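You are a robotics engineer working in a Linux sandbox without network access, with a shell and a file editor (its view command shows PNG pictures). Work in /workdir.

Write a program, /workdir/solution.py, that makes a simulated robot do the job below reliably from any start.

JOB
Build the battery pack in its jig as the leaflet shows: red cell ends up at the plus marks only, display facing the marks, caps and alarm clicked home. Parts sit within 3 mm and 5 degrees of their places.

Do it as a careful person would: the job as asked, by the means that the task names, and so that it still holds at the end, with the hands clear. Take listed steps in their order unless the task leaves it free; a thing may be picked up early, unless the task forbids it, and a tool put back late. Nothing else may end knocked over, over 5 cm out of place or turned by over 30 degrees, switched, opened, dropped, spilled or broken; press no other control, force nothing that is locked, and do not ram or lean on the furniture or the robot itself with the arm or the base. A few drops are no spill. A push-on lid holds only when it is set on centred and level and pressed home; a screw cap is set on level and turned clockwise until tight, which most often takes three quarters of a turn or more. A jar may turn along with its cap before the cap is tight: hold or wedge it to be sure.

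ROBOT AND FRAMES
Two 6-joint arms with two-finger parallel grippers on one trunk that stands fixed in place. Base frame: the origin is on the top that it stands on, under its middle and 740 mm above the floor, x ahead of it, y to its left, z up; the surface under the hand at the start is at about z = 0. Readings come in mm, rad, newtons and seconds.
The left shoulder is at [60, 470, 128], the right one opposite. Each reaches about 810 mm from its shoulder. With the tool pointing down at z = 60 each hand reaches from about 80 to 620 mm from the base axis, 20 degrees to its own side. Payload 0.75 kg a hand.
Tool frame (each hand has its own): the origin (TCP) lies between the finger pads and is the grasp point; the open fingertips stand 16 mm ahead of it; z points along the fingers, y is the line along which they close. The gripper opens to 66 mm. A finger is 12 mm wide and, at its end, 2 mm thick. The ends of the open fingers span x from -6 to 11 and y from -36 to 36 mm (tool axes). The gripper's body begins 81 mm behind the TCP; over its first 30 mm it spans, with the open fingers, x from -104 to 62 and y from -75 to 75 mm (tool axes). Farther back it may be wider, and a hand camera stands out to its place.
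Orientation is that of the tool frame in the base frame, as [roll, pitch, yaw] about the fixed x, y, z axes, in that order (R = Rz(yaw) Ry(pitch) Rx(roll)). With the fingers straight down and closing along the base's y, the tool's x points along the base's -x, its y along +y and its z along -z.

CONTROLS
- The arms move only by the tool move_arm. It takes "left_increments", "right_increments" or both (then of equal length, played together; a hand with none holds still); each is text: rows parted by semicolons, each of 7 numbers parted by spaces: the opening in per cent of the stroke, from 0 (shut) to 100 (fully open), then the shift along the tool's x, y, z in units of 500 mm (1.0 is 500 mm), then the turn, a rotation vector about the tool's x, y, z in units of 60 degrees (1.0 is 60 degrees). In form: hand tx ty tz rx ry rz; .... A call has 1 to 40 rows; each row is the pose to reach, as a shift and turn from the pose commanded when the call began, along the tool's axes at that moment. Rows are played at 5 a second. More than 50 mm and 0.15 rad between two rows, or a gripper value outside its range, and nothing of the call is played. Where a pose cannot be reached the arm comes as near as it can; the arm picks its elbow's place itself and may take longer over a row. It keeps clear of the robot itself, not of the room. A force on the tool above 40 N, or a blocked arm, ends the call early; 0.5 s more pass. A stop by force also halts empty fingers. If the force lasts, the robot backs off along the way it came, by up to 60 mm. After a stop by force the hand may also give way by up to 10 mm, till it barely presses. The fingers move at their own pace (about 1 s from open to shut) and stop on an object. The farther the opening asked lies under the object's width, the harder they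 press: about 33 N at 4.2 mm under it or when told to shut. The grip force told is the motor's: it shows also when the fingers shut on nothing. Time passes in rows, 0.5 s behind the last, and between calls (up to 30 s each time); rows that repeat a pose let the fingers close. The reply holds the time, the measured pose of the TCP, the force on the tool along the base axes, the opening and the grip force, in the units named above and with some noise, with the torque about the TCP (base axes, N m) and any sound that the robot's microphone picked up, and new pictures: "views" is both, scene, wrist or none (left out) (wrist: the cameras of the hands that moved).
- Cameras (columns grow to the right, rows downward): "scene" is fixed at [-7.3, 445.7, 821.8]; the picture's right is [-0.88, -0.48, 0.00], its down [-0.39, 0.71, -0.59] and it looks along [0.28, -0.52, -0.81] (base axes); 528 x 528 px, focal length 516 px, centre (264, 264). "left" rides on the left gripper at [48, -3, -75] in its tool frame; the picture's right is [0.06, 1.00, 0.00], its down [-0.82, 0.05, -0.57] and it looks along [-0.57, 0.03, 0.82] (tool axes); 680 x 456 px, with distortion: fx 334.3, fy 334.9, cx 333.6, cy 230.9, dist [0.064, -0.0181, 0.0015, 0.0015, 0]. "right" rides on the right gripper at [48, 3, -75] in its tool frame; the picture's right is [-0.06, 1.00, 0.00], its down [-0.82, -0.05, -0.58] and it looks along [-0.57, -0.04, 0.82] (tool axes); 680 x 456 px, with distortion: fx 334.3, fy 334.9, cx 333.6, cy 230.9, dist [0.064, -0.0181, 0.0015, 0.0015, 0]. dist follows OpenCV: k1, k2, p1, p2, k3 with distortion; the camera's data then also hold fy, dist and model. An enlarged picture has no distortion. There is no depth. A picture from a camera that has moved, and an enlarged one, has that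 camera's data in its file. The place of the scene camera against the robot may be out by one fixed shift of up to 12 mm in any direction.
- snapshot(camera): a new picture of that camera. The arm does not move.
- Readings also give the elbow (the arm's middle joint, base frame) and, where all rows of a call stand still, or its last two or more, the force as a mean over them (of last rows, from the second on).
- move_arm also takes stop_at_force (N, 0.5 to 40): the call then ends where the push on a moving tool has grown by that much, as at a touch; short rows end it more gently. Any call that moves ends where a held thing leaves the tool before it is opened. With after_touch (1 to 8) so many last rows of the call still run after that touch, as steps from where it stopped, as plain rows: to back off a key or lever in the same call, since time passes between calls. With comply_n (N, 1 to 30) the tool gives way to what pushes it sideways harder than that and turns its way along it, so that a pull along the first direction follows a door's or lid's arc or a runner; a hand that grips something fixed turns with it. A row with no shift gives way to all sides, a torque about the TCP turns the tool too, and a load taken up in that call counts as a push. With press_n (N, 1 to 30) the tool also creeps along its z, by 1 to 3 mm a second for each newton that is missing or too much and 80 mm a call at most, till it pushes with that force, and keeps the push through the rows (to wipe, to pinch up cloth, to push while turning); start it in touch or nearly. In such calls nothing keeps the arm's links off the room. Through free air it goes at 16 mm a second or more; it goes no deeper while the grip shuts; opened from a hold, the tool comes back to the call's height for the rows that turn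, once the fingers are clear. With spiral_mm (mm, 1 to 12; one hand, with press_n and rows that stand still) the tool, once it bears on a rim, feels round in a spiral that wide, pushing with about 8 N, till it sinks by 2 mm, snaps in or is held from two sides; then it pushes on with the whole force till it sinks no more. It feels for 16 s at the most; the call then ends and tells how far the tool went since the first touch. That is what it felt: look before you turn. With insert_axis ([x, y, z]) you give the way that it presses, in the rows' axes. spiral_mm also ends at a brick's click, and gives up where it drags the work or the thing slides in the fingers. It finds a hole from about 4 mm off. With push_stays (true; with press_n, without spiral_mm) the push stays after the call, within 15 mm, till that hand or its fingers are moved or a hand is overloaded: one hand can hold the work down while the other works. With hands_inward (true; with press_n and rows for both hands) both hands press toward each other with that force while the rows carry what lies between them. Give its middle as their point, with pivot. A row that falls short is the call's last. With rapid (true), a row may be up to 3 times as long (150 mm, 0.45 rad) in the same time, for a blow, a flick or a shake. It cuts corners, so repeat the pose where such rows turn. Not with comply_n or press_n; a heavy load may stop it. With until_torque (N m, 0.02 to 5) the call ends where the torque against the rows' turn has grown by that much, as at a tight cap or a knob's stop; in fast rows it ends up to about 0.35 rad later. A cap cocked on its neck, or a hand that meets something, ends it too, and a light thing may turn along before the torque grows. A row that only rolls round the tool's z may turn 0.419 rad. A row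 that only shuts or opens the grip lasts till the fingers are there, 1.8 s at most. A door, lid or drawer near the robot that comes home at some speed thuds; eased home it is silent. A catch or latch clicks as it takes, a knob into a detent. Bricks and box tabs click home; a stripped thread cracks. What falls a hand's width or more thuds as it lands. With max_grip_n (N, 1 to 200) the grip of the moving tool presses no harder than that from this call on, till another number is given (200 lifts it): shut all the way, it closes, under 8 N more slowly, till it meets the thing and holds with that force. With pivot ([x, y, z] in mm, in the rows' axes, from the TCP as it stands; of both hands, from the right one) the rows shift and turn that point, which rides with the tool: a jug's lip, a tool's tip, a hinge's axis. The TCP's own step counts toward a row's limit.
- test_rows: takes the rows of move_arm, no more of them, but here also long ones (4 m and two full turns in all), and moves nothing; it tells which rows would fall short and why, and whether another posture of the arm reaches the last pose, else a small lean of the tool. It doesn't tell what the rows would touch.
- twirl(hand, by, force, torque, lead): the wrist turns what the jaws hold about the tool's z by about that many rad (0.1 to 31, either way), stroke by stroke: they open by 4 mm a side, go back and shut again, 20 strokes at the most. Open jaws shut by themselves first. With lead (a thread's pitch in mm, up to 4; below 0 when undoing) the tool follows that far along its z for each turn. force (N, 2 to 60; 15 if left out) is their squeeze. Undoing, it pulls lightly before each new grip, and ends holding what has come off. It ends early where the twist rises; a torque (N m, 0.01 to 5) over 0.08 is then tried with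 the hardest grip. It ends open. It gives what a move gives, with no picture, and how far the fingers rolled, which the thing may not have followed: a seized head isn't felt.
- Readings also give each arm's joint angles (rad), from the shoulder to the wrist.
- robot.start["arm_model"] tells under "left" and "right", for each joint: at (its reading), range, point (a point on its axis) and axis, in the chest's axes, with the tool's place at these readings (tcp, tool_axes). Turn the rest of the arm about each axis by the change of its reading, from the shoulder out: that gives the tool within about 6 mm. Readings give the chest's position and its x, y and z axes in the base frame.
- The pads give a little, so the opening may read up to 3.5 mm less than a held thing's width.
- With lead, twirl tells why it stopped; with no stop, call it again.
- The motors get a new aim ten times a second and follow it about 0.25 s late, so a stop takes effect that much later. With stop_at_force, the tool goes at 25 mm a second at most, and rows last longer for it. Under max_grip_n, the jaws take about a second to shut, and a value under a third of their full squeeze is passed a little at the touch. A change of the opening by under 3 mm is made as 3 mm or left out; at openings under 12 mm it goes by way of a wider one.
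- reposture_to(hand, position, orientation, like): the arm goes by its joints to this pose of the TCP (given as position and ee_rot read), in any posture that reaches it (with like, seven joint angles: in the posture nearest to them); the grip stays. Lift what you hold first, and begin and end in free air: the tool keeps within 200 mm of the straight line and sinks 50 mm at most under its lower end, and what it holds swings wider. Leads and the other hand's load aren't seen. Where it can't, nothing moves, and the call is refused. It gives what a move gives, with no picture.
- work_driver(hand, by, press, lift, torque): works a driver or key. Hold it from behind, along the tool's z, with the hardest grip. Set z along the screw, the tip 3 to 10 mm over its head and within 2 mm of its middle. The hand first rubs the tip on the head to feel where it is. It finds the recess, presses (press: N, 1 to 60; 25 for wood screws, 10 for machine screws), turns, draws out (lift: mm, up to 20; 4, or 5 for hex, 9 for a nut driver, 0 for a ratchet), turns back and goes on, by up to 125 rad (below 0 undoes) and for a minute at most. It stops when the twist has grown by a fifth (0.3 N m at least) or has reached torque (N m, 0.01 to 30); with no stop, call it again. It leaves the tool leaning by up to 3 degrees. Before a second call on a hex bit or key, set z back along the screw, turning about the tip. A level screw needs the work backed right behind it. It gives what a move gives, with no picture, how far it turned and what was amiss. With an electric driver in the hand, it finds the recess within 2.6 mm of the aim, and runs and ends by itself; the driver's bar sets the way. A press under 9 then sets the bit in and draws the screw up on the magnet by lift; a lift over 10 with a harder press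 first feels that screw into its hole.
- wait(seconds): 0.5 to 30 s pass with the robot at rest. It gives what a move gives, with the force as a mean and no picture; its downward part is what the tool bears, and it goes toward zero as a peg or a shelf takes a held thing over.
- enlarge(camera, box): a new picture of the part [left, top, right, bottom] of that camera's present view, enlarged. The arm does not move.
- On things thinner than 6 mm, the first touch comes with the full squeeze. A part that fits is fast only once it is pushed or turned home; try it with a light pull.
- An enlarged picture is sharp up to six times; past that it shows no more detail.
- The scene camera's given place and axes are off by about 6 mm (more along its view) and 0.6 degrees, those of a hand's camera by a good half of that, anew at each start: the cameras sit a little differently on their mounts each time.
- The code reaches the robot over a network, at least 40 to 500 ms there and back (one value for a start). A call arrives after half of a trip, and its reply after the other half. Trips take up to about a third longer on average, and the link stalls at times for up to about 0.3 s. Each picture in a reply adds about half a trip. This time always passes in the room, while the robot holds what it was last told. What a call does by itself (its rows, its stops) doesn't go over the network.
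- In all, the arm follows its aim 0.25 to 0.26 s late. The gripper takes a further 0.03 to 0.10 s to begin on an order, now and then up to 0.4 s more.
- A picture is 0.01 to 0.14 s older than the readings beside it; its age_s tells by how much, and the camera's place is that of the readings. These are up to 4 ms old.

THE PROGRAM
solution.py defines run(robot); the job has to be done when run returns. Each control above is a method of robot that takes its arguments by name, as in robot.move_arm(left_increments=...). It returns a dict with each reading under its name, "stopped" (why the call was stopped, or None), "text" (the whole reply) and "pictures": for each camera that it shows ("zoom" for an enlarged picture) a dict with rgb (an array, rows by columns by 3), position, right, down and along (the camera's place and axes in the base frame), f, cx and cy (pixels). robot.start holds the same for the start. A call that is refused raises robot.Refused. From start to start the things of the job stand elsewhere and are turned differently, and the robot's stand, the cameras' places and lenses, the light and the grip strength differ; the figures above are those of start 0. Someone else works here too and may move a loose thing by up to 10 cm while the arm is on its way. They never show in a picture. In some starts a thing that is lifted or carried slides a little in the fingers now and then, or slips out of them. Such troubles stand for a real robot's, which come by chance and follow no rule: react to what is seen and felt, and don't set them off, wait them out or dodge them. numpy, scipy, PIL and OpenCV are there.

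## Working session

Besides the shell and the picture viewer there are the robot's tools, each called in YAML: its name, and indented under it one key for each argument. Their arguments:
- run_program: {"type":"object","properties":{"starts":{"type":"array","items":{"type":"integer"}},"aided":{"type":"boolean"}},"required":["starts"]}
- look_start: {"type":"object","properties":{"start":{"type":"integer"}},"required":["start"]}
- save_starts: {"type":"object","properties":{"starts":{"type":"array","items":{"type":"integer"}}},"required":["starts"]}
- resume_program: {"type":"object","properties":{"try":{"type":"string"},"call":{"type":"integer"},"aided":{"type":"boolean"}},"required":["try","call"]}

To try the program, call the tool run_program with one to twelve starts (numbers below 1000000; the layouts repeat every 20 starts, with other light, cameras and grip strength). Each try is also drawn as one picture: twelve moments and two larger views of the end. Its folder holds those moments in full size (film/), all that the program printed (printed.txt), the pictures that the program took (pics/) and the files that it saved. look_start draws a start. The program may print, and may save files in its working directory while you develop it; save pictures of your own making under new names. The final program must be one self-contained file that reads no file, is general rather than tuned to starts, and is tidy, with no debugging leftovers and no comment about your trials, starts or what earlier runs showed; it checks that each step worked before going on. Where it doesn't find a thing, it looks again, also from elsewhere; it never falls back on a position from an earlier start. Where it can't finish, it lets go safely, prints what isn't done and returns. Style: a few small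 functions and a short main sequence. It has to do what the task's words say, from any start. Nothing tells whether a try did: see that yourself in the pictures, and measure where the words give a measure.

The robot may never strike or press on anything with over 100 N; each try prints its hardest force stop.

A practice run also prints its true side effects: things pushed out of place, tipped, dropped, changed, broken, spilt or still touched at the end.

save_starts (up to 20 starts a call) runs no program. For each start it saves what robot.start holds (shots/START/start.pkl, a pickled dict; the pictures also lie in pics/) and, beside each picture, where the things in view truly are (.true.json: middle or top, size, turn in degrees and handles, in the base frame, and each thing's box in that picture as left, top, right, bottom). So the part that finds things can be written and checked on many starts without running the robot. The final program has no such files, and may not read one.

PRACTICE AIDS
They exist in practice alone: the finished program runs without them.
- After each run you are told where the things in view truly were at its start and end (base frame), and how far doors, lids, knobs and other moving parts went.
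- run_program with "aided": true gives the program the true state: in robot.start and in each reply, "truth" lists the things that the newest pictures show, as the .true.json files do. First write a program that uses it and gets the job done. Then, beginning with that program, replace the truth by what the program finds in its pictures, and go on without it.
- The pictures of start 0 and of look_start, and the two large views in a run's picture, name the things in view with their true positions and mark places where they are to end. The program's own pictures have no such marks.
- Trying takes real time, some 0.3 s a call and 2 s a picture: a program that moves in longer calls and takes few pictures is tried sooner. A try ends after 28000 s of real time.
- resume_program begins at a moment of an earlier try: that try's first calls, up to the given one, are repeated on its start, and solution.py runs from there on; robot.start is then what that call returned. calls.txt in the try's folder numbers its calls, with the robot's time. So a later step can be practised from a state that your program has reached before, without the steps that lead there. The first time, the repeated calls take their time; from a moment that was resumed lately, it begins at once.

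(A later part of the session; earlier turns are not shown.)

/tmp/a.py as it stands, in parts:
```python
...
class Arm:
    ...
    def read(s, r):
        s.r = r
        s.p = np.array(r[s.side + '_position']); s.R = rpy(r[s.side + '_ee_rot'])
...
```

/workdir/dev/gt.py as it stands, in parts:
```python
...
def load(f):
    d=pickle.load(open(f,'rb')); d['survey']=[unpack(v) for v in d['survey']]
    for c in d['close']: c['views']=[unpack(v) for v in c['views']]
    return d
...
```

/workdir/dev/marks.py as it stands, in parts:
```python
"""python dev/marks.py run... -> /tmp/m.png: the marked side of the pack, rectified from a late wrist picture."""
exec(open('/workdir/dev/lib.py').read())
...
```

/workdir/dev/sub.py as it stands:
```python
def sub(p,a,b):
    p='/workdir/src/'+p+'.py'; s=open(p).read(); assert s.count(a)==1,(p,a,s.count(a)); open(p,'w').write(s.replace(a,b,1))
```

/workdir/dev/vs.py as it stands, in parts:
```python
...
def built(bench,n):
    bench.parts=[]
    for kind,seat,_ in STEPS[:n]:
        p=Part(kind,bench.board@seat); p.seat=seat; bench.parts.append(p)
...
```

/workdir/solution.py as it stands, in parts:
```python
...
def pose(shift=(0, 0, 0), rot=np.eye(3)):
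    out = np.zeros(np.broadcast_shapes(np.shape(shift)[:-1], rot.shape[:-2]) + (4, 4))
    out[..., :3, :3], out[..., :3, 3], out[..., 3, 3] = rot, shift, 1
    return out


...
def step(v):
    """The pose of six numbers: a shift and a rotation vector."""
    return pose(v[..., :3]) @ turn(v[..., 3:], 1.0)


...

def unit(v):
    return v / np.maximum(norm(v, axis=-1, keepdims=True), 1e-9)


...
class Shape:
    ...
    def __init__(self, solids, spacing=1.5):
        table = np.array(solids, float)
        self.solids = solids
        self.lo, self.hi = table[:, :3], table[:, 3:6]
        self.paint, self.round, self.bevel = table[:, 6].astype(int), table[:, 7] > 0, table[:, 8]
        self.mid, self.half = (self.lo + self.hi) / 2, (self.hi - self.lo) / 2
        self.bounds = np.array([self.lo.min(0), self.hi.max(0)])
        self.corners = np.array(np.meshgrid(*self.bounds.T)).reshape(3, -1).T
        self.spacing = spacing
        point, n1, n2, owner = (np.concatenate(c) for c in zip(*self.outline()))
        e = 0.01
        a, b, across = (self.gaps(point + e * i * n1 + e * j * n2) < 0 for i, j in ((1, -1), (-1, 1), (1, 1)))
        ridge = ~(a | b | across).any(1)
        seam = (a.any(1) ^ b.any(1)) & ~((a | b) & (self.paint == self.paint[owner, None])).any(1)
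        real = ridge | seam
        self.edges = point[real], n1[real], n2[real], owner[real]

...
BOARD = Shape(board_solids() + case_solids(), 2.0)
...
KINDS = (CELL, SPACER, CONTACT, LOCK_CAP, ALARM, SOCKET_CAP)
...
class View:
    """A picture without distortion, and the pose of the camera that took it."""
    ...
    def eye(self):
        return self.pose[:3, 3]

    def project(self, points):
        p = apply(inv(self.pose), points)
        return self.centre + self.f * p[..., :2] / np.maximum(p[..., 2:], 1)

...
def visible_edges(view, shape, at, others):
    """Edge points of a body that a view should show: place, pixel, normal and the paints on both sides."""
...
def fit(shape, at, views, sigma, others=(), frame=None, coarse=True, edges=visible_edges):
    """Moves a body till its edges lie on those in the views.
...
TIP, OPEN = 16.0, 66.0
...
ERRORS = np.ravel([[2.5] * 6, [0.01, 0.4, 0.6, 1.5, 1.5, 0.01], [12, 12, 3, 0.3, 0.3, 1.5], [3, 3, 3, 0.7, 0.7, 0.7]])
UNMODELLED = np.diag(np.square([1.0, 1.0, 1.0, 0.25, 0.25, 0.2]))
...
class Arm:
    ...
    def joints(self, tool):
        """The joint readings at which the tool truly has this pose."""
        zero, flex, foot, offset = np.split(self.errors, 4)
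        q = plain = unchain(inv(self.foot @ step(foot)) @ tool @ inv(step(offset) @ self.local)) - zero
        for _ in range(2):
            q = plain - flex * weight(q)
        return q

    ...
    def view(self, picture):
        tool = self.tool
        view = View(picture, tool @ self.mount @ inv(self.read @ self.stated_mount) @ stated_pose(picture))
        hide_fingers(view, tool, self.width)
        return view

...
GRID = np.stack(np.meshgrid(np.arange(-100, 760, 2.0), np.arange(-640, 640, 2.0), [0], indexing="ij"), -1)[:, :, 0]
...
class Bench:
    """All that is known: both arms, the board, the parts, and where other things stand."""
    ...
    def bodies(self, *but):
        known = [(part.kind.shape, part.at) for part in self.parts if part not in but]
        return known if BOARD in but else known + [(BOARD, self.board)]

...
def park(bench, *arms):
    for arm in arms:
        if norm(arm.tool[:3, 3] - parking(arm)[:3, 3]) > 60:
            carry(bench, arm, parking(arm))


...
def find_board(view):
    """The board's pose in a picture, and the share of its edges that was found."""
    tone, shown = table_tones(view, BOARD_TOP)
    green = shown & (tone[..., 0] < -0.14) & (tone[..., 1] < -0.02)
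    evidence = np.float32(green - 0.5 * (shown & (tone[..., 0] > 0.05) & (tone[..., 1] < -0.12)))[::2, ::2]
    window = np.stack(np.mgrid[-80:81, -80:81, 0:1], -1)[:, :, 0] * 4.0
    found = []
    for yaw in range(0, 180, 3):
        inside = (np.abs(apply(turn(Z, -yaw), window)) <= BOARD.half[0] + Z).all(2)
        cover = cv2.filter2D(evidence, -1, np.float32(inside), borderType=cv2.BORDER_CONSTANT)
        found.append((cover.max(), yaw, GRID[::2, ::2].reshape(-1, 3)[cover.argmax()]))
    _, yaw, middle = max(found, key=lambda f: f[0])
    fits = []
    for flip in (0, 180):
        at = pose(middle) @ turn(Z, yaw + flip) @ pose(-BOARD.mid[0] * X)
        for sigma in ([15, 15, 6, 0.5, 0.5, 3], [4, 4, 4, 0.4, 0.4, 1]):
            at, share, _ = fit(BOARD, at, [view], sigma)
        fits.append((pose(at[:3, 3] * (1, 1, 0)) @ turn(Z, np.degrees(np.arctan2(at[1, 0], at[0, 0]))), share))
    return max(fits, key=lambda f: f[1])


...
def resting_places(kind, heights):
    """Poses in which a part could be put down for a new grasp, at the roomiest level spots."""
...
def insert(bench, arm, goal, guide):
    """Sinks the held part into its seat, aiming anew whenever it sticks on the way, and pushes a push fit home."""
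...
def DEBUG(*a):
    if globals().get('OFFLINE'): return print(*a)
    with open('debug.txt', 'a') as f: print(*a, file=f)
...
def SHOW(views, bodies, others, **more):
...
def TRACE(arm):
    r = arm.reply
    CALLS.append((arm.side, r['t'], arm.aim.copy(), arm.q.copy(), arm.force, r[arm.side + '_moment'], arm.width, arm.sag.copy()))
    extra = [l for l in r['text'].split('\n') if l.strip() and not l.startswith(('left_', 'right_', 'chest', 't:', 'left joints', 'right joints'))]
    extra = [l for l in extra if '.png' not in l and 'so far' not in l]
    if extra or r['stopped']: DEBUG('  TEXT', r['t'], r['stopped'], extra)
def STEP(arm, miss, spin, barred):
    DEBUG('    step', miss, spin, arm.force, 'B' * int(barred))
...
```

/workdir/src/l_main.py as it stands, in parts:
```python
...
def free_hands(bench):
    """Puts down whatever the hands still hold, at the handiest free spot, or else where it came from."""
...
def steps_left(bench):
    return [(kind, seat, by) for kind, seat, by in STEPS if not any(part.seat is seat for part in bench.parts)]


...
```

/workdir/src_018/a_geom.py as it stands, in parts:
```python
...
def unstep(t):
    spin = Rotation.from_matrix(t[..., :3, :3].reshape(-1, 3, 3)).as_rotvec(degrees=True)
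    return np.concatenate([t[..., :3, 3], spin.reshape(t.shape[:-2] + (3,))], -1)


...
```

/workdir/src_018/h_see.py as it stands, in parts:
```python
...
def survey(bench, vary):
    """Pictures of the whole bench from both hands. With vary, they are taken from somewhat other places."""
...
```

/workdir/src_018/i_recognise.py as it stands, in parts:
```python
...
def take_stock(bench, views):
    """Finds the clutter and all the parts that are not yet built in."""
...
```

```bash
cd /workdir; cat src/i_recognise.py src/j_plan.py
```

```text
# ---------------------------------------------------------------- recognising the parts

def likelihoods(rgb):
    """How likely these colours are under each paint: plain, in glare, or black in the table's or the mat's light."""
    paints = np.array(list(PAINT.values()))
    tone, like = tones(rgb)[..., None, :], 0
    shaded = [(0.15 * (paints.max(1) < 60), paints * light) for light in ((0.6, 0.48, 0.35), (0.38, 0.5, 0.42))]
    for share, colours in [(1, paints), (0.5, 1.15 * paints + 40)] + shaded:
        typical = tones(np.minimum(colours, 255))
        strength, out, off = norm(typical[:, :2], axis=1), unit(typical[:, :2] + 1e-4), tone - typical
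        miss = np.stack([(off[..., :2] * out).sum(-1), (off[..., :2] * out[:, ::-1] * (1, -1)).sum(-1), off[..., 2]], -1)
        spread = np.c_[0.04 + 0.2 * strength, 0.04 + 0.07 * strength, 0.17 + 0 * strength]
        spread[[HUE["wood"], HUE["mat"]], :2] = 0.055, 0.04
        like = like + share * np.float32((1 + ((miss / spread) ** 2).sum(-1) / 6) ** -4 / spread.prod(1))
    return like


class Evidence:
    """For every second pixel of a view, how much it speaks for each paint rather than for the bare bench."""

    def __init__(self, bench, view, *sought):
        self.view, rgb = view, view.soft[::2, ::2]
        self.pixels = np.dstack(np.meshgrid(*map(np.arange, rgb.shape[1::-1]))) * 2
        ground = view.on_level(self.pixels, BOARD_TOP)
        inside = (BOARD.half[0] - np.abs(apply(inv(bench.board), ground) - BOARD.mid[0]))[..., :2].min(2)
        weight = view.open[::2, ::2] * (inside > -230) * np.where(bench.clutter[spot(ground)] > 0, 0.2, 1)
        gain = ((rgb + 1) / np.where(inside[..., None] > 0, PAINT["mat"], PAINT["wood"]))[weight == 1]
        like = likelihoods(rgb / (np.median(gain, axis=0) if len(gain) > 500 else 1))
        bare = (like[..., HUE["wood"]] * (inside < 6) + like[..., HUE["mat"]] * (inside > -6))[..., None]
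        self.votes = np.float32(weight[..., None] * (like - bare - 3) / (like + bare + 12))
        for shape, at in bench.bodies(*sought):
            self.explain(shape, at)

    def explain(self, shape, at):
        """Lets a known body account for the pixels that it covers."""
        for lo, hi, paint in zip(shape.lo, shape.hi, shape.paint):
            corners = apply(at, np.array(np.meshgrid(*zip(lo, hi))).reshape(3, -1).T)
            if paint != HUE["mat"] and apply(inv(self.view.pose), corners)[:, 2].min() > 20:
                outline = cv2.convexHull(np.int32(np.rint(self.view.project(corners) / 2)))
                covered = widen(cv2.fillConvexPoly(np.zeros(self.votes.shape[:2], np.uint8), outline, 1), 2) > 0
                alike = norm(TONES[:, :2] - TONES[paint, :2], axis=1) < 0.25
                votes = self.votes[covered]
                self.votes[covered] = np.maximum(votes, 0) * ~alike * (votes[:, paint, None] < 0.2)


def support(kind, poses, evidence, count=400):
    """The evidence for a part at each of these poses, and how much of it could have been seen."""
    points, normals, paints = (column[:count] for column in kind.skin)
    points, normals = apply(poses, points), normals @ poses[:, :3, :3].swapaxes(1, 2)
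    total, seen = 0, 0
    for one in evidence:
        to_eye = one.view.eye - points[:, 0]
        facing = np.maximum(normals @ (350 * to_eye / (to_eye ** 2).sum(1, keepdims=True))[..., None], 0)[..., 0]
        column, row = np.clip(one.view.project(points) / 2 + 0.5, 0, one.pixels[-1, -1] / 2).astype(int).transpose(2, 0, 1)
        votes = one.votes[row, column, paints]
        total, seen = total + (facing * votes).mean(1), seen + (facing * np.abs(votes)).mean(1)
    return total, seen


def draw_poses(kind, evidence, floor, likely, count):
    """Resting poses that put some point of the part on some pixel of its main paint."""
    points, _, paints = kind.skin
    main = np.bincount(paints).argmax()
    poses = turn(Z, RNG.uniform(0, 360, count)) @ RNG.choice(kind.rests, count)
    point = apply(poses, RNG.choice(points[paints == main], count)[:, None])[:, 0]
    for one, k in zip(evidence, np.array_split(np.arange(count), len(evidence))):
        weight = cv2.erode(np.maximum(one.votes[..., main], 0), np.ones((2, 2))) ** 4
        weight = (weight * likely[spot(one.view.on_level(one.pixels, 20))]).ravel() + 1e-9
        pixels = RNG.choice(one.pixels.reshape(-1, 2), len(k), p=weight / weight.sum())
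        level = floor[spot(one.view.on_level(pixels, point[k, 2:]))][:, None] + RNG.exponential(3, (len(k), 1))
        poses[k, :3, 3] += one.view.on_level(pixels, point[k, 2:] + level) - point[k]
    return poses


def improve(kind, poses, evidence, floor, likely, keeps=(40, 40, 30, 30, 20, 20, 12, 12, 8, 8, 6, 6, 4, 4)):
    """Jiggles the most promising poses towards more evidence and a likely way to lie. Gives the best."""
    size = kind.shape.bounds[1] - kind.shape.bounds[0]
    sigma = np.r_[2 + size / 8, 200 / np.maximum(size[[1, 2, 1]], size[[2, 0, 0]]) + 3]
    score = support(kind, poses, evidence, 60)[0] * likely[spot(poses[:, :3, 3])]
    for keep, scale in zip(keeps, np.geomspace(1, 0.15, len(keeps))):
        jiggle = RNG.normal(size=(keep, 30, 6)) * sigma * scale * (RNG.random((keep, 30, 6)) < 0.5)
        jiggle[:, 0] = 0
        tries = poses[np.argsort(-score)[:keep], None] @ pose(kind.middle) @ step(jiggle) @ pose(-kind.middle)
        tilt = angle(tries[..., None, 2, :3], kind.rests[:, 2, :3]).min(-1)
        points = apply(tries, kind.skin[0][:80])
        gap = (points[..., 2] - floor[spot(points)]).min(-1)
        scores = support(kind, tries.reshape(-1, 4, 4), evidence, int(60 / scale))[0].reshape(keep, -1)
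        scores *= np.where(scores > 0, likely[spot(points.mean(-2))] / (1 + (tilt / 80) ** 2 + (gap / 20) ** 2), 1)
        poses, score = tries[np.arange(keep), scores.argmax(1)], scores.max(1)
    return poses[score.argmax()]


def recognise(bench, kind, evidence, near=None):
    """The best supported pose of one more part of this kind, anywhere or near a point; or None."""
    built = bench.bodies(*(part for part in bench.parts if part.seat is None))
    floor = cv2.erode(relief(built), np.ones((3, 3)))
    possible = np.where(cv2.erode(bench.clutter, np.ones((9, 9))) > 25, 0.2, 1.0)
    likely = possible * np.where(bench.clutter > 0, 0.6, 1.0)
    for part in bench.mistaken:
        likely = likely / (1 + (part.kind is kind) * around(part.middle, 40))
    if near is not None:
        likely = possible * around(near, 50)
    for _ in range(4):
        at = improve(kind, draw_poses(kind, evidence, floor, likely, 5000), evidence, floor, likely)
        total, seen = np.ravel(support(kind, at[None], evidence))
        DEBUG(kind.name, apply(at, kind.middle), 'total %.2f quality %.2f' % (total, total / (seen + 0.05)))
        for one in evidence:
            one.explain(kind.shape, at)
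        if total * possible[spot(apply(at, kind.middle))] > 0.3 * (seen + 0.05):
            return at


def take_stock(bench, views):
    """Finds the clutter and all the parts that are not yet built in."""
    bench.parts = [part for part in bench.parts if part.seat is not None]
    bench.clutter = find_clutter(bench, views)
    evidence = [Evidence(bench, view) for view in views]
    for kind in KINDS:
        for _ in range(kind.count - sum(part.kind is kind for part in bench.parts)):
            at = recognise(bench, kind, evidence)
            if at is not None:
                bench.parts.append(Part(kind, at))


def flaws(view, shape, at):
    """How much the picture has of edges on a body's plain faces, and of plainness where it has a hole."""
    pixels = np.dstack(np.meshgrid(*map(np.arange, view.open.shape[::-1])))[::3, ::3]
    far, paint = shape.cast(apply(inv(at), view.eye), view.rays(pixels.reshape(-1, 2)) @ at[:3, :3])
    body = np.uint8(far < np.inf).reshape(pixels.shape[:2]) & view.open[::3, ::3]
    hole = body & (paint == HUE["dark"]).reshape(body.shape)
    plain, size = body - hole, int(0.4 * view.f / norm(at[:3, 3] - view.eye) + 0.5)
    for pixel in visible_edges(view, shape, at, ())[1]:
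        cv2.circle(plain, np.int32(np.rint(pixel / 3)), size, 0, -1)
    bright = tones(cv2.blur(view.soft, (3, 3))[::3, ::3])[..., 2]
    slope = cv2.morphologyEx(bright, cv2.MORPH_GRADIENT, np.ones((2, 2)))
    stray = (slope[cv2.erode(plain, np.ones((3, 3))) > 0] > 0.06).sum() / (plain.sum() + 50)
    even = hole.sum() > 40 and np.ptp(np.percentile(bright[cv2.erode(hole, np.ones((2, 2))) > 0], [5, 95])) < 0.04
    return 2 * stray + 0.2 * even


def best_way_up(kind, at, views, others):
    """Tries all the ways a part could lie near this pose on close views. Gives the best, and its merit."""
    middle = apply(at, kind.middle)
    flat = at[:3, np.abs(at[2, :3]).argmin()]
    yaws = turn(Z, np.degrees(np.arctan2(flat[1], flat[0])) + np.arange(0, 360, 30))
    ways = [at]
    for way in (yaws[:, None] @ pose(rot=kind.rests[:, :3, :3])).reshape(-1, 4, 4):
        if all(norm(unstep(inv(way) @ old @ kind.twins)[:, 3:], axis=1).min() > 14 for old in ways):
            ways.append(pose(middle) @ way @ pose(-kind.middle))
    for sigma, some, keep in (([3, 3, 3, 5, 5, 9], views[:1], 6), ([3, 3, 3, 5, 5, 5], views, 1)):
        tried = []
        for way in ways:
            merit = 0
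            for view in some:
                way, share, _ = fit(kind.shape, way, [view], sigma, others, pose(apply(way, kind.middle)))
                merit += (share - (flaws(view, kind.shape, way) if keep == 1 else 0)) / len(some)
            tried.append((merit, way))
        merits, ways = zip(*sorted(tried, key=lambda t: -t[0])[:keep])
        DEBUG('   merits', np.array(sorted(t[0] for t in tried)[::-1][:4]))
    return ways[0], merits[0]


# ---------------------------------------------------------------- planning grasps

ROOM = 12  # how much wider than a part the fingers open for it


@lru_cache
def grasps(kind):
    """Every way to hold a kind of part: the tool's pose on the part, the width pinched, and a cost."""
    found = []
    for point, axis, width, cost in kind.pinches:
        points, grade = hand_points(width + 4)
        for side, lean, (depth, shallow) in product(ENDS, range(-180, 180, 10), ((1.5, 4), (4, 0.5), (7, 0))):
            along = X if axis is Z else -Z
            square = pose(point, np.c_[np.cross(side * axis, along), side * axis, along])
            tool = square @ turn(Y, lean) @ pose((depth - TIP) * Z)
            if apply(inv(tool), kind.shape.corners)[:, 2].min() > -40:
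                if (kind.shape.gaps(apply(tool, points[grade == 0])) > 0.5).all():
                    found.append((tool, width, cost + shallow))
    return [np.array(column) for column in zip(*found)]


def hold_cost(arm, tools, width, corners, clear, upright):
    """How unwise it is to hold a part with these tool poses: for the arm, for the camera's view, and for the lean."""
    below = apply(inv(tools @ arm.mount), corners.mean(-2, keepdims=True) - 35 * Z)[:, 0]
    lifted = pose(np.maximum(115 - corners.min(-2), 45) * Z) @ tools
    return (hand_cost(arm, tools, width + ROOM, clear) + 0.5 * strain(arm.joints(lifted))
            + (15 * np.maximum(np.abs(below[:, 1] / below[:, 2]) - 0.5, 0)) ** 2
            + upright * (angle(tools[:, :3, 2], -Z) / 30) ** 2 + 30 * tools[:, 2, 1] ** 2)


def holds(bench, kind, at, clear, upright=1.0):
    """For each arm and grasp, the cost of holding a part at this pose, and the best twin of that pose."""
    on_part, widths, own = grasps(kind)
    tools = at @ kind.twins[:, None] @ on_part
    usable = (angle(tools[..., :3, 2], -Z) < 75) & (np.abs(tools[..., 2, 1]) < (0.2 if len(kind.twins) > 2 else 0.5))
    costs = np.full((2, *usable.shape), 1e3)
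    for (k, arm), width in product(enumerate(bench.arms), set(widths)):
        some = usable & (widths == width)
        if some.any():
            costs[k, some] = hold_cost(arm, tools[some], width, apply(at, kind.shape.corners), clear, upright)
    return costs.min(1) + own / 2, at @ kind.twins[costs.argmin(1)]


def resting_places(kind, heights):
    """Poses in which a part could be put down for a new grasp, at the roomiest level spots."""
    level = np.uint8((widen(heights, 4) + widen(-heights, 4) < 0.5) & (heights < BOARD_TOP + 1))
    low = np.uint8(heights < 25)
    room, air = (2 * cv2.distanceTransform(mask, cv2.DIST_L2, 3) for mask in (level, low))
    size = norm(kind.shape.bounds[1] - kind.shape.bounds[0]) / 2
    worth = (np.minimum(room, size + 30) + air / 3) * (room > size + 6) * (np.abs(GRID - (260, 0, 0)) < (150, 290, 1)).all(2)
    for _ in range(4):
        best = np.unravel_index(worth.argmax(), worth.shape)
        if worth[best]:
            for rest in kind.rests:
                spins = abs(rest[2, 2]) > 0.5 and len(kind.twins) > 2
                for yaw in range(0, 1 if spins else 360, 45):
                    yield pose(GRID[best] + heights[best] * Z) @ turn(Z, yaw) @ rest
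        worth[around(GRID[best], 130)] = 0


class Move:
    """One pick and place: the arm, its grasp, the part's pose before and after, and whether that is its seat."""

    def __init__(self, bench, part, start, end, cost, final):
        arm, grasp = np.unravel_index((start[0] + end[0]).argmin(), start[0].shape)
        self.arm, self.part, self.cost, self.final = bench.arms[arm], part, cost, final
        self.on_part, self.width, _ = (column[grasp] for column in grasps(part.kind))
        self.start, self.goal = start[1][arm, grasp], end[1][arm, grasp]


def plan(bench, part, goal, regrasp=8):
    """The first move of the cheapest way to the goal; regrasp is the price of putting the part down between."""
    kind, heights = part.kind, bench.heights(part)
    clear = clearances(heights)
    start, end = holds(bench, kind, part.at, clear), holds(bench, kind, goal, clear, 1 + kind.middle[2] / 10)
    move = Move(bench, part, start, end, (start[0] + end[0]).min(), True)
    if move.cost < regrasp + 8:
        return move
    stops = [holds(bench, kind, at, clear) for at in resting_places(kind, heights)]
    if stops:
        table = np.array([stop[0].ravel() for stop in stops])
        onward = (table + end[0].ravel()).min(1)
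        onward = np.minimum(onward, [((table + row).min(1) + regrasp + onward).min() for row in table])
        costs = (table + start[0].ravel()).min(1) + regrasp + onward
        if costs.min() < move.cost:
            return Move(bench, part, start, stops[costs.argmin()], costs.min(), False)
    return move
```

```bash
cd /workdir; cat src/k_skills.py src/l_main.py
```

```text
# ---------------------------------------------------------------- picking and placing

def locate(bench, part, arm, sigma, centre=None):
    """Corrects a part's pose by an enlarged picture, searching ever wider. Gives the share of its edges found."""
    shape, out = part.kind.shape, part.kind.shape.corners - part.kind.middle
    views = [arm.zoom(apply(part.at, part.kind.middle + 1.15 * out + 4 * np.sign(out)))]
    others, centre = bench.bodies(part), pose(part.middle) if centre is None else centre
    best = part.at, 0.0
    for wide in (1, 2, 4):
        at, share, _ = fit(shape, part.at, views, wide * np.array(sigma), others, centre)
        best = max(best, (at, share - 0.025 * wide), key=lambda f: f[1])
        if best[1] > 0.6:
            break
    first = part.at  # DEBUG
    part.at, share, _ = fit(shape, best[0], views, sigma, others, centre, False)
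    DEBUG('  refit share %.2f' % share, unstep(inv(centre) @ part.at @ inv(first) @ centre), 'wide', wide)
    SHOW(views, [(shape, part.at)], others, first=first, centre=centre, sigma=sigma)
    return share


def inspect(bench, part):
    """Looks at a part from nearby and from several sides, to make sure where it is and how it lies."""
    kind, wide, close = part.kind, [], []
    arm = bench.arms[int(part.middle[1] < 0)]
    arm.opening = OPEN
    heading = np.degrees(np.arctan2(*(part.middle - arm.foot[:3, 3])[1::-1]))
    for k in range(3):
        reach = 170 + norm(kind.shape.bounds[1]) + 60 * (k == 0)
        options = [vantage(bench, arm, part.middle, reach, turn(Z, heading + flip) @ turn(Y, 160)) for flip in (0, 180)]
        travel(bench, arm, min(options, key=lambda option: option[1])[0])
        wide.append(sight_board(bench, arm))
        if k == 1:
            at = recognise(bench, kind, [Evidence(bench, view, part) for view in wide], part.middle)
            if at is None:
                raise Trouble(f"the {kind.name} is not where it was")
            part.at = at
        if k and kind.clicks:
            close.append(arm.zoom(part.middle + (norm(kind.shape.bounds[1]) / 2 + 14) * np.r_[np.eye(3), -np.eye(3)]))
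            part.at, merit = best_way_up(kind, part.at, close, bench.bodies(part))
            SHOW(close, [(kind.shape, part.at)], bench.bodies(part))
            DEBUG('  way up', part.middle, part.at[:3, 2], 'merit %.2f' % merit)
            if merit < 0.25:
                bench.mistaken.append(part)
                raise Trouble(f"the {kind.name} cannot be made out")
        elif k:
            return
        heading = heading + 90 if k == 0 or abs(part.at[2, 2]) > 0.7 else np.degrees(np.arctan2(*part.at[1::-1, 2]))


def wrong_way_up(bench, part, view):
    """Whether the colours in a view speak for a cell being turned end for end."""
    if part.kind is not CELL:
        return False
    turns = pose(CELL.middle) @ turn(X, np.array([0, 180])) @ pose(-CELL.middle)
    as_is, turned = support(CELL, part.at @ turns, [Evidence(bench, view, part)])[0]
    DEBUG('  looks %.2f %.2f' % (as_is, turned))
    return turned > as_is


def pick(bench, move, slack):
    """Takes hold of a part, unless it turns out to lie more than slack mm from where the plan has it."""
    arm, part, name, corners = move.arm, move.part, move.part.kind.name, move.part.kind.shape.corners
    part.at, tool = move.start, move.start @ move.on_part
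    above = max(apply(part.at, corners)[:, 2].max() - apply(tool, TIP * Z)[2], 8) + 18
    arm.opening = move.width + ROOM
    travel(bench, arm, pose(above * Z) @ tool)
    view = sight_board(bench, arm)
    if arm.tool[2, 3] > tool[2, 3] + above + 12:
        arm.plumb(pose(above * Z) @ tool, within=4)
        arm.play([arm.aim])
    if locate(bench, part, arm, [2.5, 2.5, 1.5, 2, 2, 3]) < 0.35 or wrong_way_up(bench, part, view):
        raise Trouble(f"the {name} is not where it was")
    if np.abs(apply(part.at - move.start, corners)).max() > slack:
        return False
    if arm.plumb(part.at @ move.on_part) > 3:
        raise Trouble(f"the fingers cannot get at the {name}")
    if arm.force[2] > TOUCH:
        arm.relax()
    arm.grip(0)
    DEBUG('  gripped %.1f of %.1f' % (arm.width, move.width), unstep(inv(arm.tool) @ part.at @ move.on_part))
    if abs(arm.width - move.width + 1.5) > 3:
        arm.grip(move.width + ROOM)
        raise Trouble(f"the fingers missed the {name}")
    off = unstep(inv(arm.tool) @ part.at @ move.on_part)
    part.origin = part.at
    arm.held, part.arm, part.place = part, arm, step(off * (1, 0, 1, 0, 1, 0)) @ inv(move.on_part)
    return True


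def hover(bench, arm, goal):
    """Brings the held part above a pose and measures how it sits in the fingers. Gives a view, and if that worked."""
    part = arm.held
    aside = part.place[1, :3] @ goal[:3, :3].T * 38 * (part.kind.shape.bounds[1, 1] > 50)
    travel(bench, arm, pose(aside + (part.kind.entry + 18) * Z) @ goal @ inv(part.place))
    view = sight_board(bench, arm)
    return view, locate(bench, part, arm, [1.5, 0.4, 1.5, 1, 3, 1], arm.tool @ pose(TIP * Z)) > 0.3


def release(arm):
    """Opens the fingers and draws them up."""
    part = arm.held
    part.place, part.arm, arm.held = part.at, None, None
    arm.grip(arm.width + ROOM)
    arm.plumb(pose(35 * Z) @ arm.tool, within=4)
    arm.play([arm.aim])


def put_down(bench, arm, goal):
    """Lowers the held part till it stands on the bench, and lets go."""
    part = arm.held
    hover(bench, arm, goal)
    arm.plumb(pose(-5 * Z) @ goal @ inv(part.place), apply(part.place, part.kind.middle), 5)
    arm.relax()
    release(arm)


def aim(bench, arm, goal, guide):
    """Hovers over the goal, and corrects it by where the camera sees the part that holds the seat, if one does."""
    kind, (wide, held) = arm.held.kind, hover(bench, arm, goal)
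    if not held:
        raise Trouble(f"the {kind.name} has slipped")
    if guide is None:
        return goal
    mouth = goal[:3, 3] + kind.entry * Z
    close = arm.zoom(mouth + 65 * np.r_[np.eye(3), -np.eye(3)] * (1, 1, 0.3))
    level = [1.2, 1.2, 0.003, 0.002, 0.002, 0.3]
    at, share, _ = fit(guide.kind.shape, guide.at, [wide, close], level, bench.bodies(guide), pose(mouth))
    seen = at @ inv(guide.at) @ goal
    DEBUG('  aim share %.2f' % share, seen[:3, 3] - goal[:3, 3])
    SHOW([wide, close], [(guide.kind.shape, at)], bench.bodies(guide), first=guide.at, centre=pose(mouth), held=arm.held.at, goal=goal, board=bench.board)
    return seen if share > 0.3 and norm(seen[:3, 3] - goal[:3, 3]) < 5 else goal


def insert(bench, arm, goal, guide):
    """Sinks the held part into its seat, aiming anew whenever it sticks on the way, and pushes a push fit home."""
    part, kind = arm.held, arm.held.kind
    for offset in [0 * X, 0 * X, *(turn(Z, np.array([270, 90, 330, 150, 30, 210]))[:, :3, 0] * 2)]:
        seat = pose(offset) @ aim(bench, arm, goal, guide)
        below = pose(-3 * Z) @ seat @ inv(part.place)
        point = apply(part.place, kind.middle - kind.middle[2] * seat[2, :3])
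        sunk = arm.plumb(below, point, kind.entry + 3, 14) < 3 + max(kind.entry / 4, 3.5)
        DEBUG('  left %.1f' % (part.middle - apply(seat, kind.middle))[2], arm.clicked)
        if kind.clicks and sunk and not arm.clicked:
            arm.plumb(below, point, kind.entry + 3, 24)
            DEBUG('  pressed, left %.1f' % (part.middle - apply(seat, kind.middle))[2], arm.clicked)
        if sunk or arm.clicked:
            return
        SHOW([arm.look()], [(kind.shape, part.at)], [])
        arm.relax()
    raise Trouble(f"the {kind.name} does not go in")


def press(bench, arm, part):
    """Pushes on top of a part with the shut fingertips. Gives whether it clicked home."""
    yaw, lean = np.meshgrid(np.arange(0, 360, 15), (180, 165, 195))
    tools = pose(part.middle + part.kind.middle) @ turn(Z, yaw.ravel()) @ turn(Y, lean.ravel()) @ pose(-TIP * Z)
    tool = tools[np.argmin(hand_cost(arm, tools, 0, clearances(bench.heights(part))) + 3 * (lean.ravel() != 180))]
    travel(bench, arm, pose(30 * Z) @ tool)
    sight_board(bench, arm)
    arm.grip(0)
    arm.plumb(pose(-4 * Z) @ tool, entry=6, firm=27)
    arm.relax()
    clicked = arm.clicked
    DEBUG('  pressed from above', apply(arm.tool, TIP * Z) - apply(tool, TIP * Z), clicked)
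    arm.plumb(pose(35 * Z) @ arm.tool, within=4)
    return clicked


def sits(bench, arm, part):
    """Whether an enlarged picture shows the part where it should be."""
    goal, middle = part.at, part.middle
    share, off = locate(bench, part, arm, [1, 1, 1.5, 1, 1, 1]), part.middle - middle
    DEBUG('  seated', part.middle, 'off', off)
    part.at = goal
    return share > 0.3 and norm(off) < 4


def build_in(bench, move, seat, guide):
    """Puts the held part into its seat, lets go, and makes sure that it is home."""
    arm, part = move.arm, move.part
    insert(bench, arm, move.goal, guide)
    arm.relax()
    part.seat = seat if arm.clicked else None
    release(arm)
    part.at = move.goal
    if part.seat is None and not (press if part.kind.clicks else sits)(bench, arm, part):
        raise Trouble(f"the {part.kind.name} is not home")
    part.seat = seat


# ---------------------------------------------------------------- the job

def look_around(bench):
    """Finds the board, and then all that is on the bench."""
    again = bench.board is not None
    if again:
        park(bench, *bench.arms)
    board, share = find_board(View(bench.robot.snapshot(camera="scene")["pictures"]["scene"]))
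    if not again or share > 0.3 and norm(unstep(inv(bench.board) @ board) * np.repeat([1, 4], 3)) > 8:
        bench.board = board
        for part in bench.parts:
            part.at = part.at if part.seat is None else board @ part.seat
    take_stock(bench, survey(bench, again))


def free_hands(bench):
    """Puts down whatever the hands still hold, at the handiest free spot, or else where it came from."""
    for arm in bench.arms:
        part = arm.held
        if part:
            arm.play([arm.aim] * 3)
            if arm.width < 5:
                part.place, part.arm, arm.held = part.at, None, None
                continue
            heights = bench.heights(part)
            places = np.concatenate([at @ part.kind.twins for at in [*resting_places(part.kind, heights)] or [part.origin]])
            corners = apply(places, part.kind.shape.corners)
            costs = hold_cost(arm, places @ inv(part.place), arm.width, corners, clearances(heights), 1)
            put_down(bench, arm, places[costs.argmin()])


def choose(bench, kind, goal):
    """The first move for the handiest loose part of a kind. One that lies on the pack goes first."""
    moves = [plan(bench, part, goal) for part in bench.parts if part.kind is kind and part.seat is None]
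    if not moves:
        raise Trouble(f"no {kind.name} is to be seen")
    on_pack = [(np.abs(apply(inv(bench.board), move.part.middle)) < (20, 95, 200)).all() for move in moves]
    return moves[np.argmin([move.cost for move in moves] - 60 * np.array(on_pack))]


def install(bench, kind, seat, by, careful):
    """Builds in a part of a kind, by way of new grasps where it lies awkwardly."""
    goal, guide = bench.board @ seat, next((part for part in bench.parts if part.kind is by), None)
    known = []
    for slack in range(4, 32, 2):
        move = choose(bench, kind, goal)
        part = move.part
        if part not in known and (careful or kind.clicks or abs(part.at[2, 2]) < 0.7):
            inspect(bench, part)
            known.append(part)
            continue
        DEBUG('MOVE', kind.name, part.middle, move.arm.side, 'cost %.1f' % move.cost, move.final, 't', max(a.reply['t'] for a in bench.arms), 'tilts %.0f %.0f' % (angle((move.start @ move.on_part)[:3, 2], -Z), angle((move.goal @ move.on_part)[:3, 2], -Z)), 'width', move.width, 'cpu %.0f' % time.process_time())
        if move.cost > 200:
            break
        if not pick(bench, move, slack):
            continue
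        if move.final:
            return build_in(bench, move, seat, guide)
        put_down(bench, move.arm, move.goal)
        careful, known = True, []
    raise Trouble(f"there is no way to bring the {kind.name} to its place")


def steps_left(bench):
    return [(kind, seat, by) for kind, seat, by in STEPS if not any(part.seat is seat for part in bench.parts)]


def run(robot):
    bench, troubles, in_doubt = Bench(robot), 0, True
    while steps_left(bench) and troubles < 6:
        try:
            if in_doubt:
                free_hands(bench)
                look_around(bench)
            install(bench, *steps_left(bench)[0], troubles > 0)
            in_doubt, troubles = False, 0
        except (Trouble, robot.Refused) as trouble:
            print(f"Trying again: {trouble}.")
            DEBUG('TROUBLE', trouble)
            in_doubt, troubles = True, troubles + 1
    try:
        free_hands(bench)
        park(bench, *bench.arms)
    except (Trouble, robot.Refused) as trouble:
        print(f"The hands could not be cleared: {trouble}.")
    left = [kind.name for kind, _, _ in steps_left(bench)]
    print(f"Not built in: {', '.join(left)}." if left else "The pack is built.")
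```

```bash
cd /workdir; cat > dev/final.py <<'EOF'
"""python dev/final.py -> solution.py from src, without the debugging calls."""
import glob, re, ast
text = ''.join(open(f).read() for f in sorted(glob.glob('/workdir/src/*.py')))
lines = [l for l in text.split('\n') if not re.match(r'\s*(DEBUG|SHOW|STEP|TRACE)\(', l) and '# DEBUG' not in l]
text = '\n'.join(lines)
ast.parse(text)
assert not re.search(r'DEBUG|SHOW|TRACE|\bSTEP\b|\btime\.', text)
open('/workdir/solution.py', 'w').write(text)
for i, l in enumerate(lines, 1):
    if len(l) > 120: print(i, len(l), l.strip())
print(len(lines), 'lines')
EOF
python dev/final.py; python -m pyflakes solution.py 2>&1 | head; python -m flake8 --version; python -m pycodestyle --version; cat dev/sub.py
```

```text
33 123 return np.asarray(points, float) @ t[..., :3, :3].swapaxes(-1, -2) + (t[:3, 3] if t.ndim == 2 else t[..., None, :3, 3])
296 124 SPACER = Kind("spacer", spacer_solids(), 1, (0,), 2, 27.5, [((0, y, 6), X, 28, abs(y) / 12) for y in (0, -25, 25, -50, 50)])
299 126 LOCK_CAP = Kind("lock cap", lock_cap_solids(), 2, (0, 180, 90), 24, 7.3, [(7.25 * Z, Y, 16, 0), (7.25 * Z, Z, 14.5, 4)], True)
301 122 [(21 * Z, X, 12.8, 0), (15.1 * Z, Z, 30.2, 6)] + [((x, 0, 19), Y, 38, 1 + abs(x)) for x in (0, -3, 3)], True)
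499 122 grid = np.array(np.meshgrid(*(np.linspace(a, b, int((b - a) / 28) + 2) for a, b in zip(lo, hi)))).reshape(3, -1).T
644 121 self.errors = self.errors - self.spread @ ((pull @ miss[..., None]).sum(0)[:, 0] + self.errors / ERRORS ** 2)
662 122 text = "; ".join(" ".join(f"{v:.5f}" for v in (min(100 * self.opening / OPEN, 100), *move)) for move in moves)
711 130 change = np.diff(self.joints(np.array([np.eye(4), pose(here) @ step(move) @ pose(-here)]) @ self.tool), axis=0)[0]
905 141 best = max(best, fit(BOARD, at, [view], 6 * UNMODELLED, bench.bodies(BOARD), view.pose), key=lambda f: f[1] - 0.03 * (f is not best))
958 121 miss = np.stack([(off[..., :2] * out).sum(-1), (off[..., :2] * out[:, ::-1] * (1, -1)).sum(-1), off[..., 2]], -1)
1001 123 column, row = np.clip(one.view.project(points) / 2 + 0.5, 0, one.pixels[-1, -1] / 2).astype(int).transpose(2, 0, 1)
1157 125 worth = (np.minimum(room, size + 30) + air / 3) * (room > size + 6) * (np.abs(GRID - (260, 0, 0)) < (150, 290, 1)).all(2)
1398 124 places = np.concatenate([at @ part.kind.twins for at in [*resting_places(part.kind, heights)] or [part.origin]])
1458 lines
python3.13: No module named pyflakes
def sub(p,a,b):
    p='/workdir/src/'+p+'.py'; s=open(p).read(); assert s.count(a)==1,(p,a,s.count(a)); open(p,'w').write(s.replace(a,b,1))
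python3.13: No module named flake8
python3.13: No module named pycodestyle
```

```bash
cd /workdir; cat > /tmp/e.py <<'EOF'
exec(open('dev/sub.py').read())
sub('a_geom', '''    return np.asarray(points, float) @ t[..., :3, :3].swapaxes(-1, -2) + (t[:3, 3] if t.ndim == 2 else t[..., None, :3, 3])
''', '''    shift = t[:3, 3] if t.ndim == 2 else t[..., None, :3, 3]
    return np.asarray(points, float) @ t[..., :3, :3].swapaxes(-1, -2) + shift
''')
sub('c_parts', '''27.5, [((0, y, 6), X, 28,''', '''27.5,
              [((0, y, 6), X, 28,''')
sub('c_parts', '''24, 7.3, [(7.25 * Z, Y, 16, 0), (7.25 * Z, Z, 14.5, 4)], True)''', '''24, 7.3,
                [(7.25 * Z, Y, 16, 0), (7.25 * Z, Z, 14.5, 4)], clicks=True)''')
sub('c_parts', '''for x in (0, -3, 3)], True)
SOCKET''', '''for x in (0, -3, 3)],
             clicks=True)
SOCKET''')
sub('c_parts', '''for x in (0, -3, 3)], True)
KINDS''', '''for x in (0, -3, 3)],
                  clicks=True)
KINDS''')
sub('e_hand', '''        grid = np.array(np.meshgrid(*(np.linspace(a, b, int((b - a) / 28) + 2) for a, b in zip(lo, hi)))).reshape(3, -1).T
''', '''        grid = lattice(*(np.linspace(a, b, int((b - a) / 28) + 2) for a, b in zip(lo, hi)))
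''')
sub('a_geom', '''def unit(v):''', '''def lattice(xs, ys, zs):
    return np.array(np.meshgrid(xs, ys, zs)).reshape(3, -1).T


def unit(v):''')
sub('b_shape', '''np.array(np.meshgrid(*self.bounds.T)).reshape(3, -1).T''', '''lattice(*self.bounds.T)''')
sub('i_recognise', '''np.array(np.meshgrid(*zip(lo, hi))).reshape(3, -1).T''', '''lattice(*zip(lo, hi))''')
sub('f_arm', '''            self.errors = self.errors - self.spread @ ((pull @ miss[..., None]).sum(0)[:, 0] + self.errors / ERRORS ** 2)
''', '''            gradient = (pull @ miss[..., None]).sum(0)[:, 0] + self.errors / ERRORS ** 2
            self.errors = self.errors - self.spread @ gradient
''')
sub('f_arm', '''            text = "; ".join(" ".join(f"{v:.5f}" for v in (min(100 * self.opening / OPEN, 100), *move)) for move in moves)
''', '''            percent = min(100 * self.opening / OPEN, 100)
            text = "; ".join(" ".join(f"{v:.5f}" for v in (percent, *move)) for move in moves)
''')
sub('f_arm', '''                change = np.diff(self.joints(np.array([np.eye(4), pose(here) @ step(move) @ pose(-here)]) @ self.tool), axis=0)[0]
''', '''                now = self.tool
                change = self.joints(pose(here) @ step(move) @ pose(-here) @ now) - self.joints(now)
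''')
sub('h_see', '''        best = max(best, fit(BOARD, at, [view], 6 * UNMODELLED, bench.bodies(BOARD), view.pose), key=lambda f: f[1] - 0.03 * (f is not best))
''', '''        found = fit(BOARD, at, [view], 6 * UNMODELLED, bench.bodies(BOARD), view.pose)
        best = found if found[1] > best[1] + 0.03 else best
''')
sub('i_recognise', '''        miss = np.stack([(off[..., :2] * out).sum(-1), (off[..., :2] * out[:, ::-1] * (1, -1)).sum(-1), off[..., 2]], -1)
''', '''        across = out[:, ::-1] * (1, -1)
        miss = np.stack([(off[..., :2] * out).sum(-1), (off[..., :2] * across).sum(-1), off[..., 2]], -1)
''')
sub('i_recognise', '''        column, row = np.clip(one.view.project(points) / 2 + 0.5, 0, one.pixels[-1, -1] / 2).astype(int).transpose(2, 0, 1)
        votes = one.votes[row, column, paints]
''', '''        index = np.clip(one.view.project(points) / 2 + 0.5, 0, one.pixels[-1, -1] / 2).astype(int)
        votes = one.votes[index[..., 1], index[..., 0], paints]
''')
sub('j_plan', '''    worth = (np.minimum(room, size + 30) + air / 3) * (room > size + 6) * (np.abs(GRID - (260, 0, 0)) < (150, 290, 1)).all(2)
''', '''    handy = (np.abs(GRID - (260, 0, 0)) < (150, 290, 1)).all(2)
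    worth = (np.minimum(room, size + 30) + air / 3) * (room > size + 6) * handy
''')
sub('l_main', '''            places = np.concatenate([at @ part.kind.twins for at in [*resting_places(part.kind, heights)] or [part.origin]])
''', '''            spots = list(resting_places(part.kind, heights)) or [part.origin]
            places = np.concatenate([at @ part.kind.twins for at in spots])
''')
sub('l_main', '''def run(robot):
    bench, troubles, in_doubt = Bench(robot), 0, True
''', '''def finish(bench, setbacks):
    """Frees and parks both hands, and tells what has been done."""
    for _ in range(3):
        try:
            free_hands(bench)
            park(bench, *bench.arms)
            break
        except setbacks as trouble:
            print(f"The hands are not clear yet: {trouble}.")
    left = [kind.name for kind, _, _ in steps_left(bench)]
    print(f"Not built in: {', '.join(left)}." if left else "The pack is built.")


def run(robot):
    bench, setbacks = Bench(robot), (Trouble, robot.Refused, ValueError)
    troubles, in_doubt = 0, True
''')
sub('l_main', '''        except (Trouble, robot.Refused) as trouble:
            print(f"Trying again''', '''        except setbacks as trouble:
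            print(f"Trying again''')
s=open('src/l_main.py').read()
i=s.index('''    try:
        free_hands(bench)
        park(bench, *bench.arms)
    except (Trouble''')
open('src/l_main.py','w').write(s[:i]+'    finish(bench, setbacks)\n')
EOF
python /tmp/e.py; python dev/final.py; head -c 600 solution.py; ls shots | tr '\n' ' '; cat > /tmp/b.py <<'EOF'
import pickle, glob, sys
sys.path.insert(0,'/workdir')
from solution import *
for f in sorted(glob.glob('/workdir/shots/*/start.pkl'))[:24]:
    s=pickle.load(open(f,'rb'))
    b,sh=find_board(View(s['pictures']['scene']))
    print(f.split('/')[-2], np.round(b[:2,3]), round(np.degrees(np.arctan2(b[1,0],b[0,0])),1), round(sh,2))
EOF
timeout 500 python /tmp/b.py
```

```text
1482 lines
from functools import lru_cache
from itertools import product

import cv2
import numpy as np
from numpy.linalg import inv, norm
from scipy.ndimage import gaussian_filter1d, maximum_filter1d
from scipy.spatial.transform import Rotation

X, Y, Z = np.eye(3)
RNG = np.random.default_rng(0)


class Trouble(Exception):
    """A step that did not work out."""


# ---------------------------------------------------------------- poses
# 4 x 4 matrices in mm, angles in degrees. These functions also take stacks of them.

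def pose(shift=(0, 0, 0), rot=np.eye(3)):
    out = np.zeros(np.broadcast_shapes(np.0 1 10 11 12 13 14 15 16 17 18 19 2 3 4 5 6 7 8 9 0 [273. -27.] -0.3 0.62
1 [293. -34.] 0.0 0.52
10 [285. -15.] 0.6 0.67
11 [271. -21.] 0.3 0.69
12 [280. -67.] 0.8 0.64
13 [285. -15.] 0.4 0.56
14 [294. -31.] 0.1 0.59
15 [287. -27.] -0.0 0.57
16 [288.  22.] 0.4 0.52
17 [283. -14.] -0.0 0.52
18 [275. -10.] 0.1 0.62
19 [289. -33.] -0.4 0.63
2 [291. -18.] 0.2 0.6
3 [277. -25.] -0.3 0.49
4 [295. -21.] -0.6 0.62
5 [285.   9.] -0.7 0.6
6 [279. -24.] -0.3 0.67
7 [279. -16.] -0.9 0.3
8 [277. -22.] 0.0 0.53
9 [284. -34.] -0.0 0.59
```

```bash
cd /workdir; ls shots/7 shots/7/pics 2>/dev/null; cat > /tmp/b.py <<'EOF'
import pickle, glob, sys
sys.path.insert(0,'/workdir')
import solution
from solution import *
src=open('/workdir/solution.py').read().replace("    return max(fits, key=lambda f: f[1])","    print([round(f[1],2) for f in fits]); return max(fits, key=lambda f: f[1])")
exec(src)
for n in (7,3,1,16,17):
    s=pickle.load(open(f'/workdir/shots/{n}/start.pkl','rb'))
    v=View(s['pictures']['scene'])
    b,sh=find_board(v)
    if n==7:
        im=v.rgb[:,:,::-1].copy()
        im=cv2.resize(im,None,fx=2,fy=2)
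        for p in visible_edges(v,BOARD,b,())[1]: cv2.circle(im,tuple(np.int32(p*2+.5)),1,(255,0,255),-1)
        cv2.imwrite('/tmp/m.png',im)
EOF
python /tmp/b.py
```

```text
shots/7:
pics
start.pkl

shots/7/pics:
000_left.json
000_left.png
000_left.true.json
000_right.json
000_right.png
000_right.true.json
000_scene.json
000_scene.png
000_scene.true.json
[np.float64(0.35), np.float64(0.14)]
[np.float64(0.49), np.float64(0.17)]
[np.float64(0.52), np.float64(0.25)]
[np.float64(0.52), np.float64(0.18)]
[np.float64(0.52), np.float64(0.2)]
```

View /tmp/m.png

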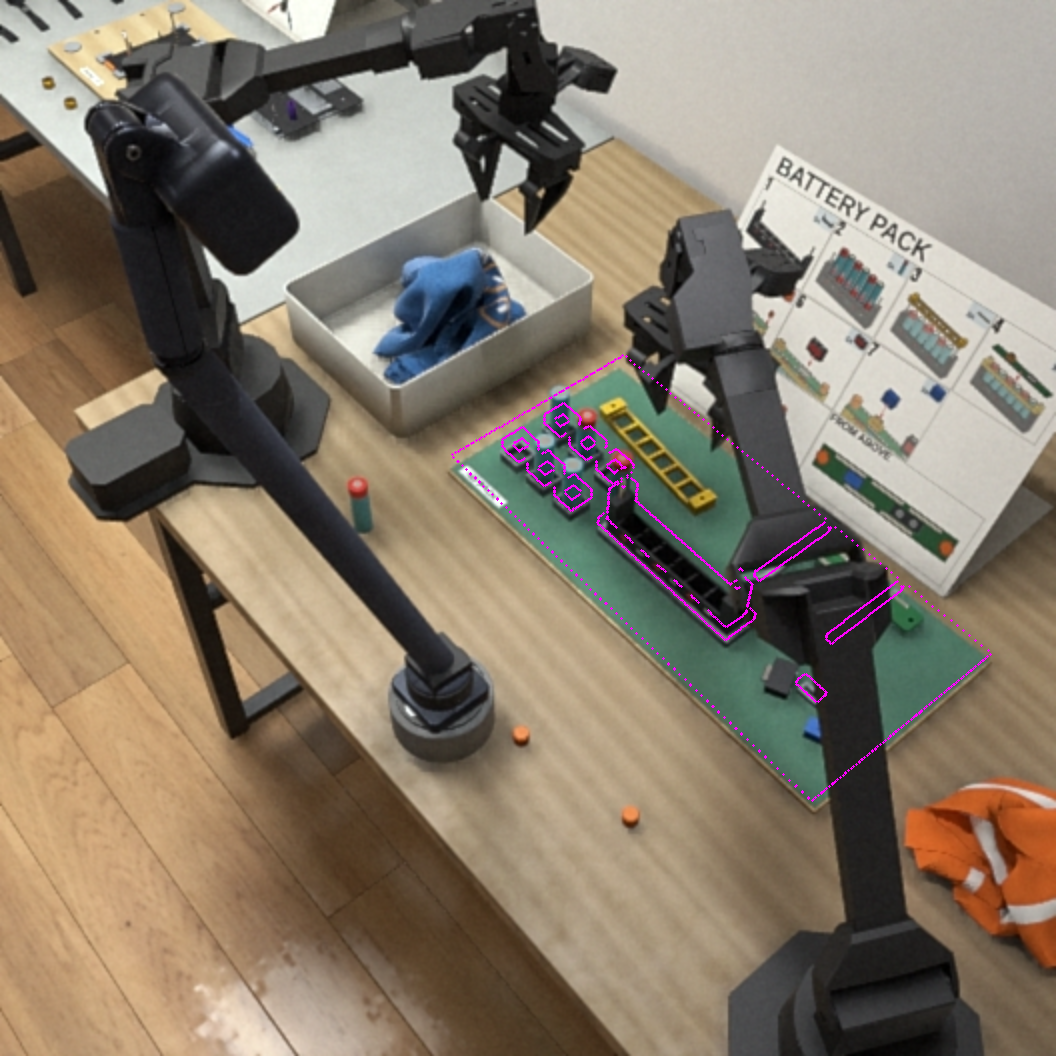

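```bash
cd /workdir; cat > /tmp/e.py <<'EOF'
exec(open('dev/sub.py').read())
sub('l_main', '''    again = bench.board is not None
    if again:
        park(bench, *bench.arms)
    board, share = find_board(View(bench.robot.snapshot(camera="scene")["pictures"]["scene"]))
    if not again or share > 0.3 and norm(unstep(inv(bench.board) @ board) * np.repeat([1, 4], 3)) > 8:
        bench.board = board
        for part in bench.parts:
            part.at = part.at if part.seat is None else board @ part.seat
    take_stock(bench, survey(bench, again))
''', '''    again, share = bench.board is not None, 0.0
    if not again:
        bench.board, share = find_board(View(bench.robot.start["pictures"]["scene"]))
    if share < 0.4:
        park(bench, *bench.arms)
        board, share = find_board(View(bench.robot.snapshot(camera="scene")["pictures"]["scene"]))
        if share > 0.3 and norm(unstep(inv(bench.board) @ board) * np.repeat([1, 4], 3)) > 8:
            bench.board = board
            for part in bench.parts:
                part.at = part.at if part.seat is None else board @ part.seat
    take_stock(bench, survey(bench, again))
''')
s=open('src/a_geom.py').read()
doc='''"""Builds the battery pack in its jig, in the leaflet's order.

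The board and the parts are modelled as boxes and cylinders and fitted to the pictures. Each sighting of
the board also tells an arm where it truly is. A part is measured before the grasp and again in the
fingers, sunk into its seat by feel, and checked by its click or in a picture. After any setback the
hands are freed and the whole bench is searched anew.
"""
'''
if not s.startswith('"""'): open('src/a_geom.py','w').write(doc+s)
EOF
python /tmp/e.py; python dev/final.py; python -c "import solution"; rm -rf src_019; cp -r src src_019
```

```text
1491 lines
```

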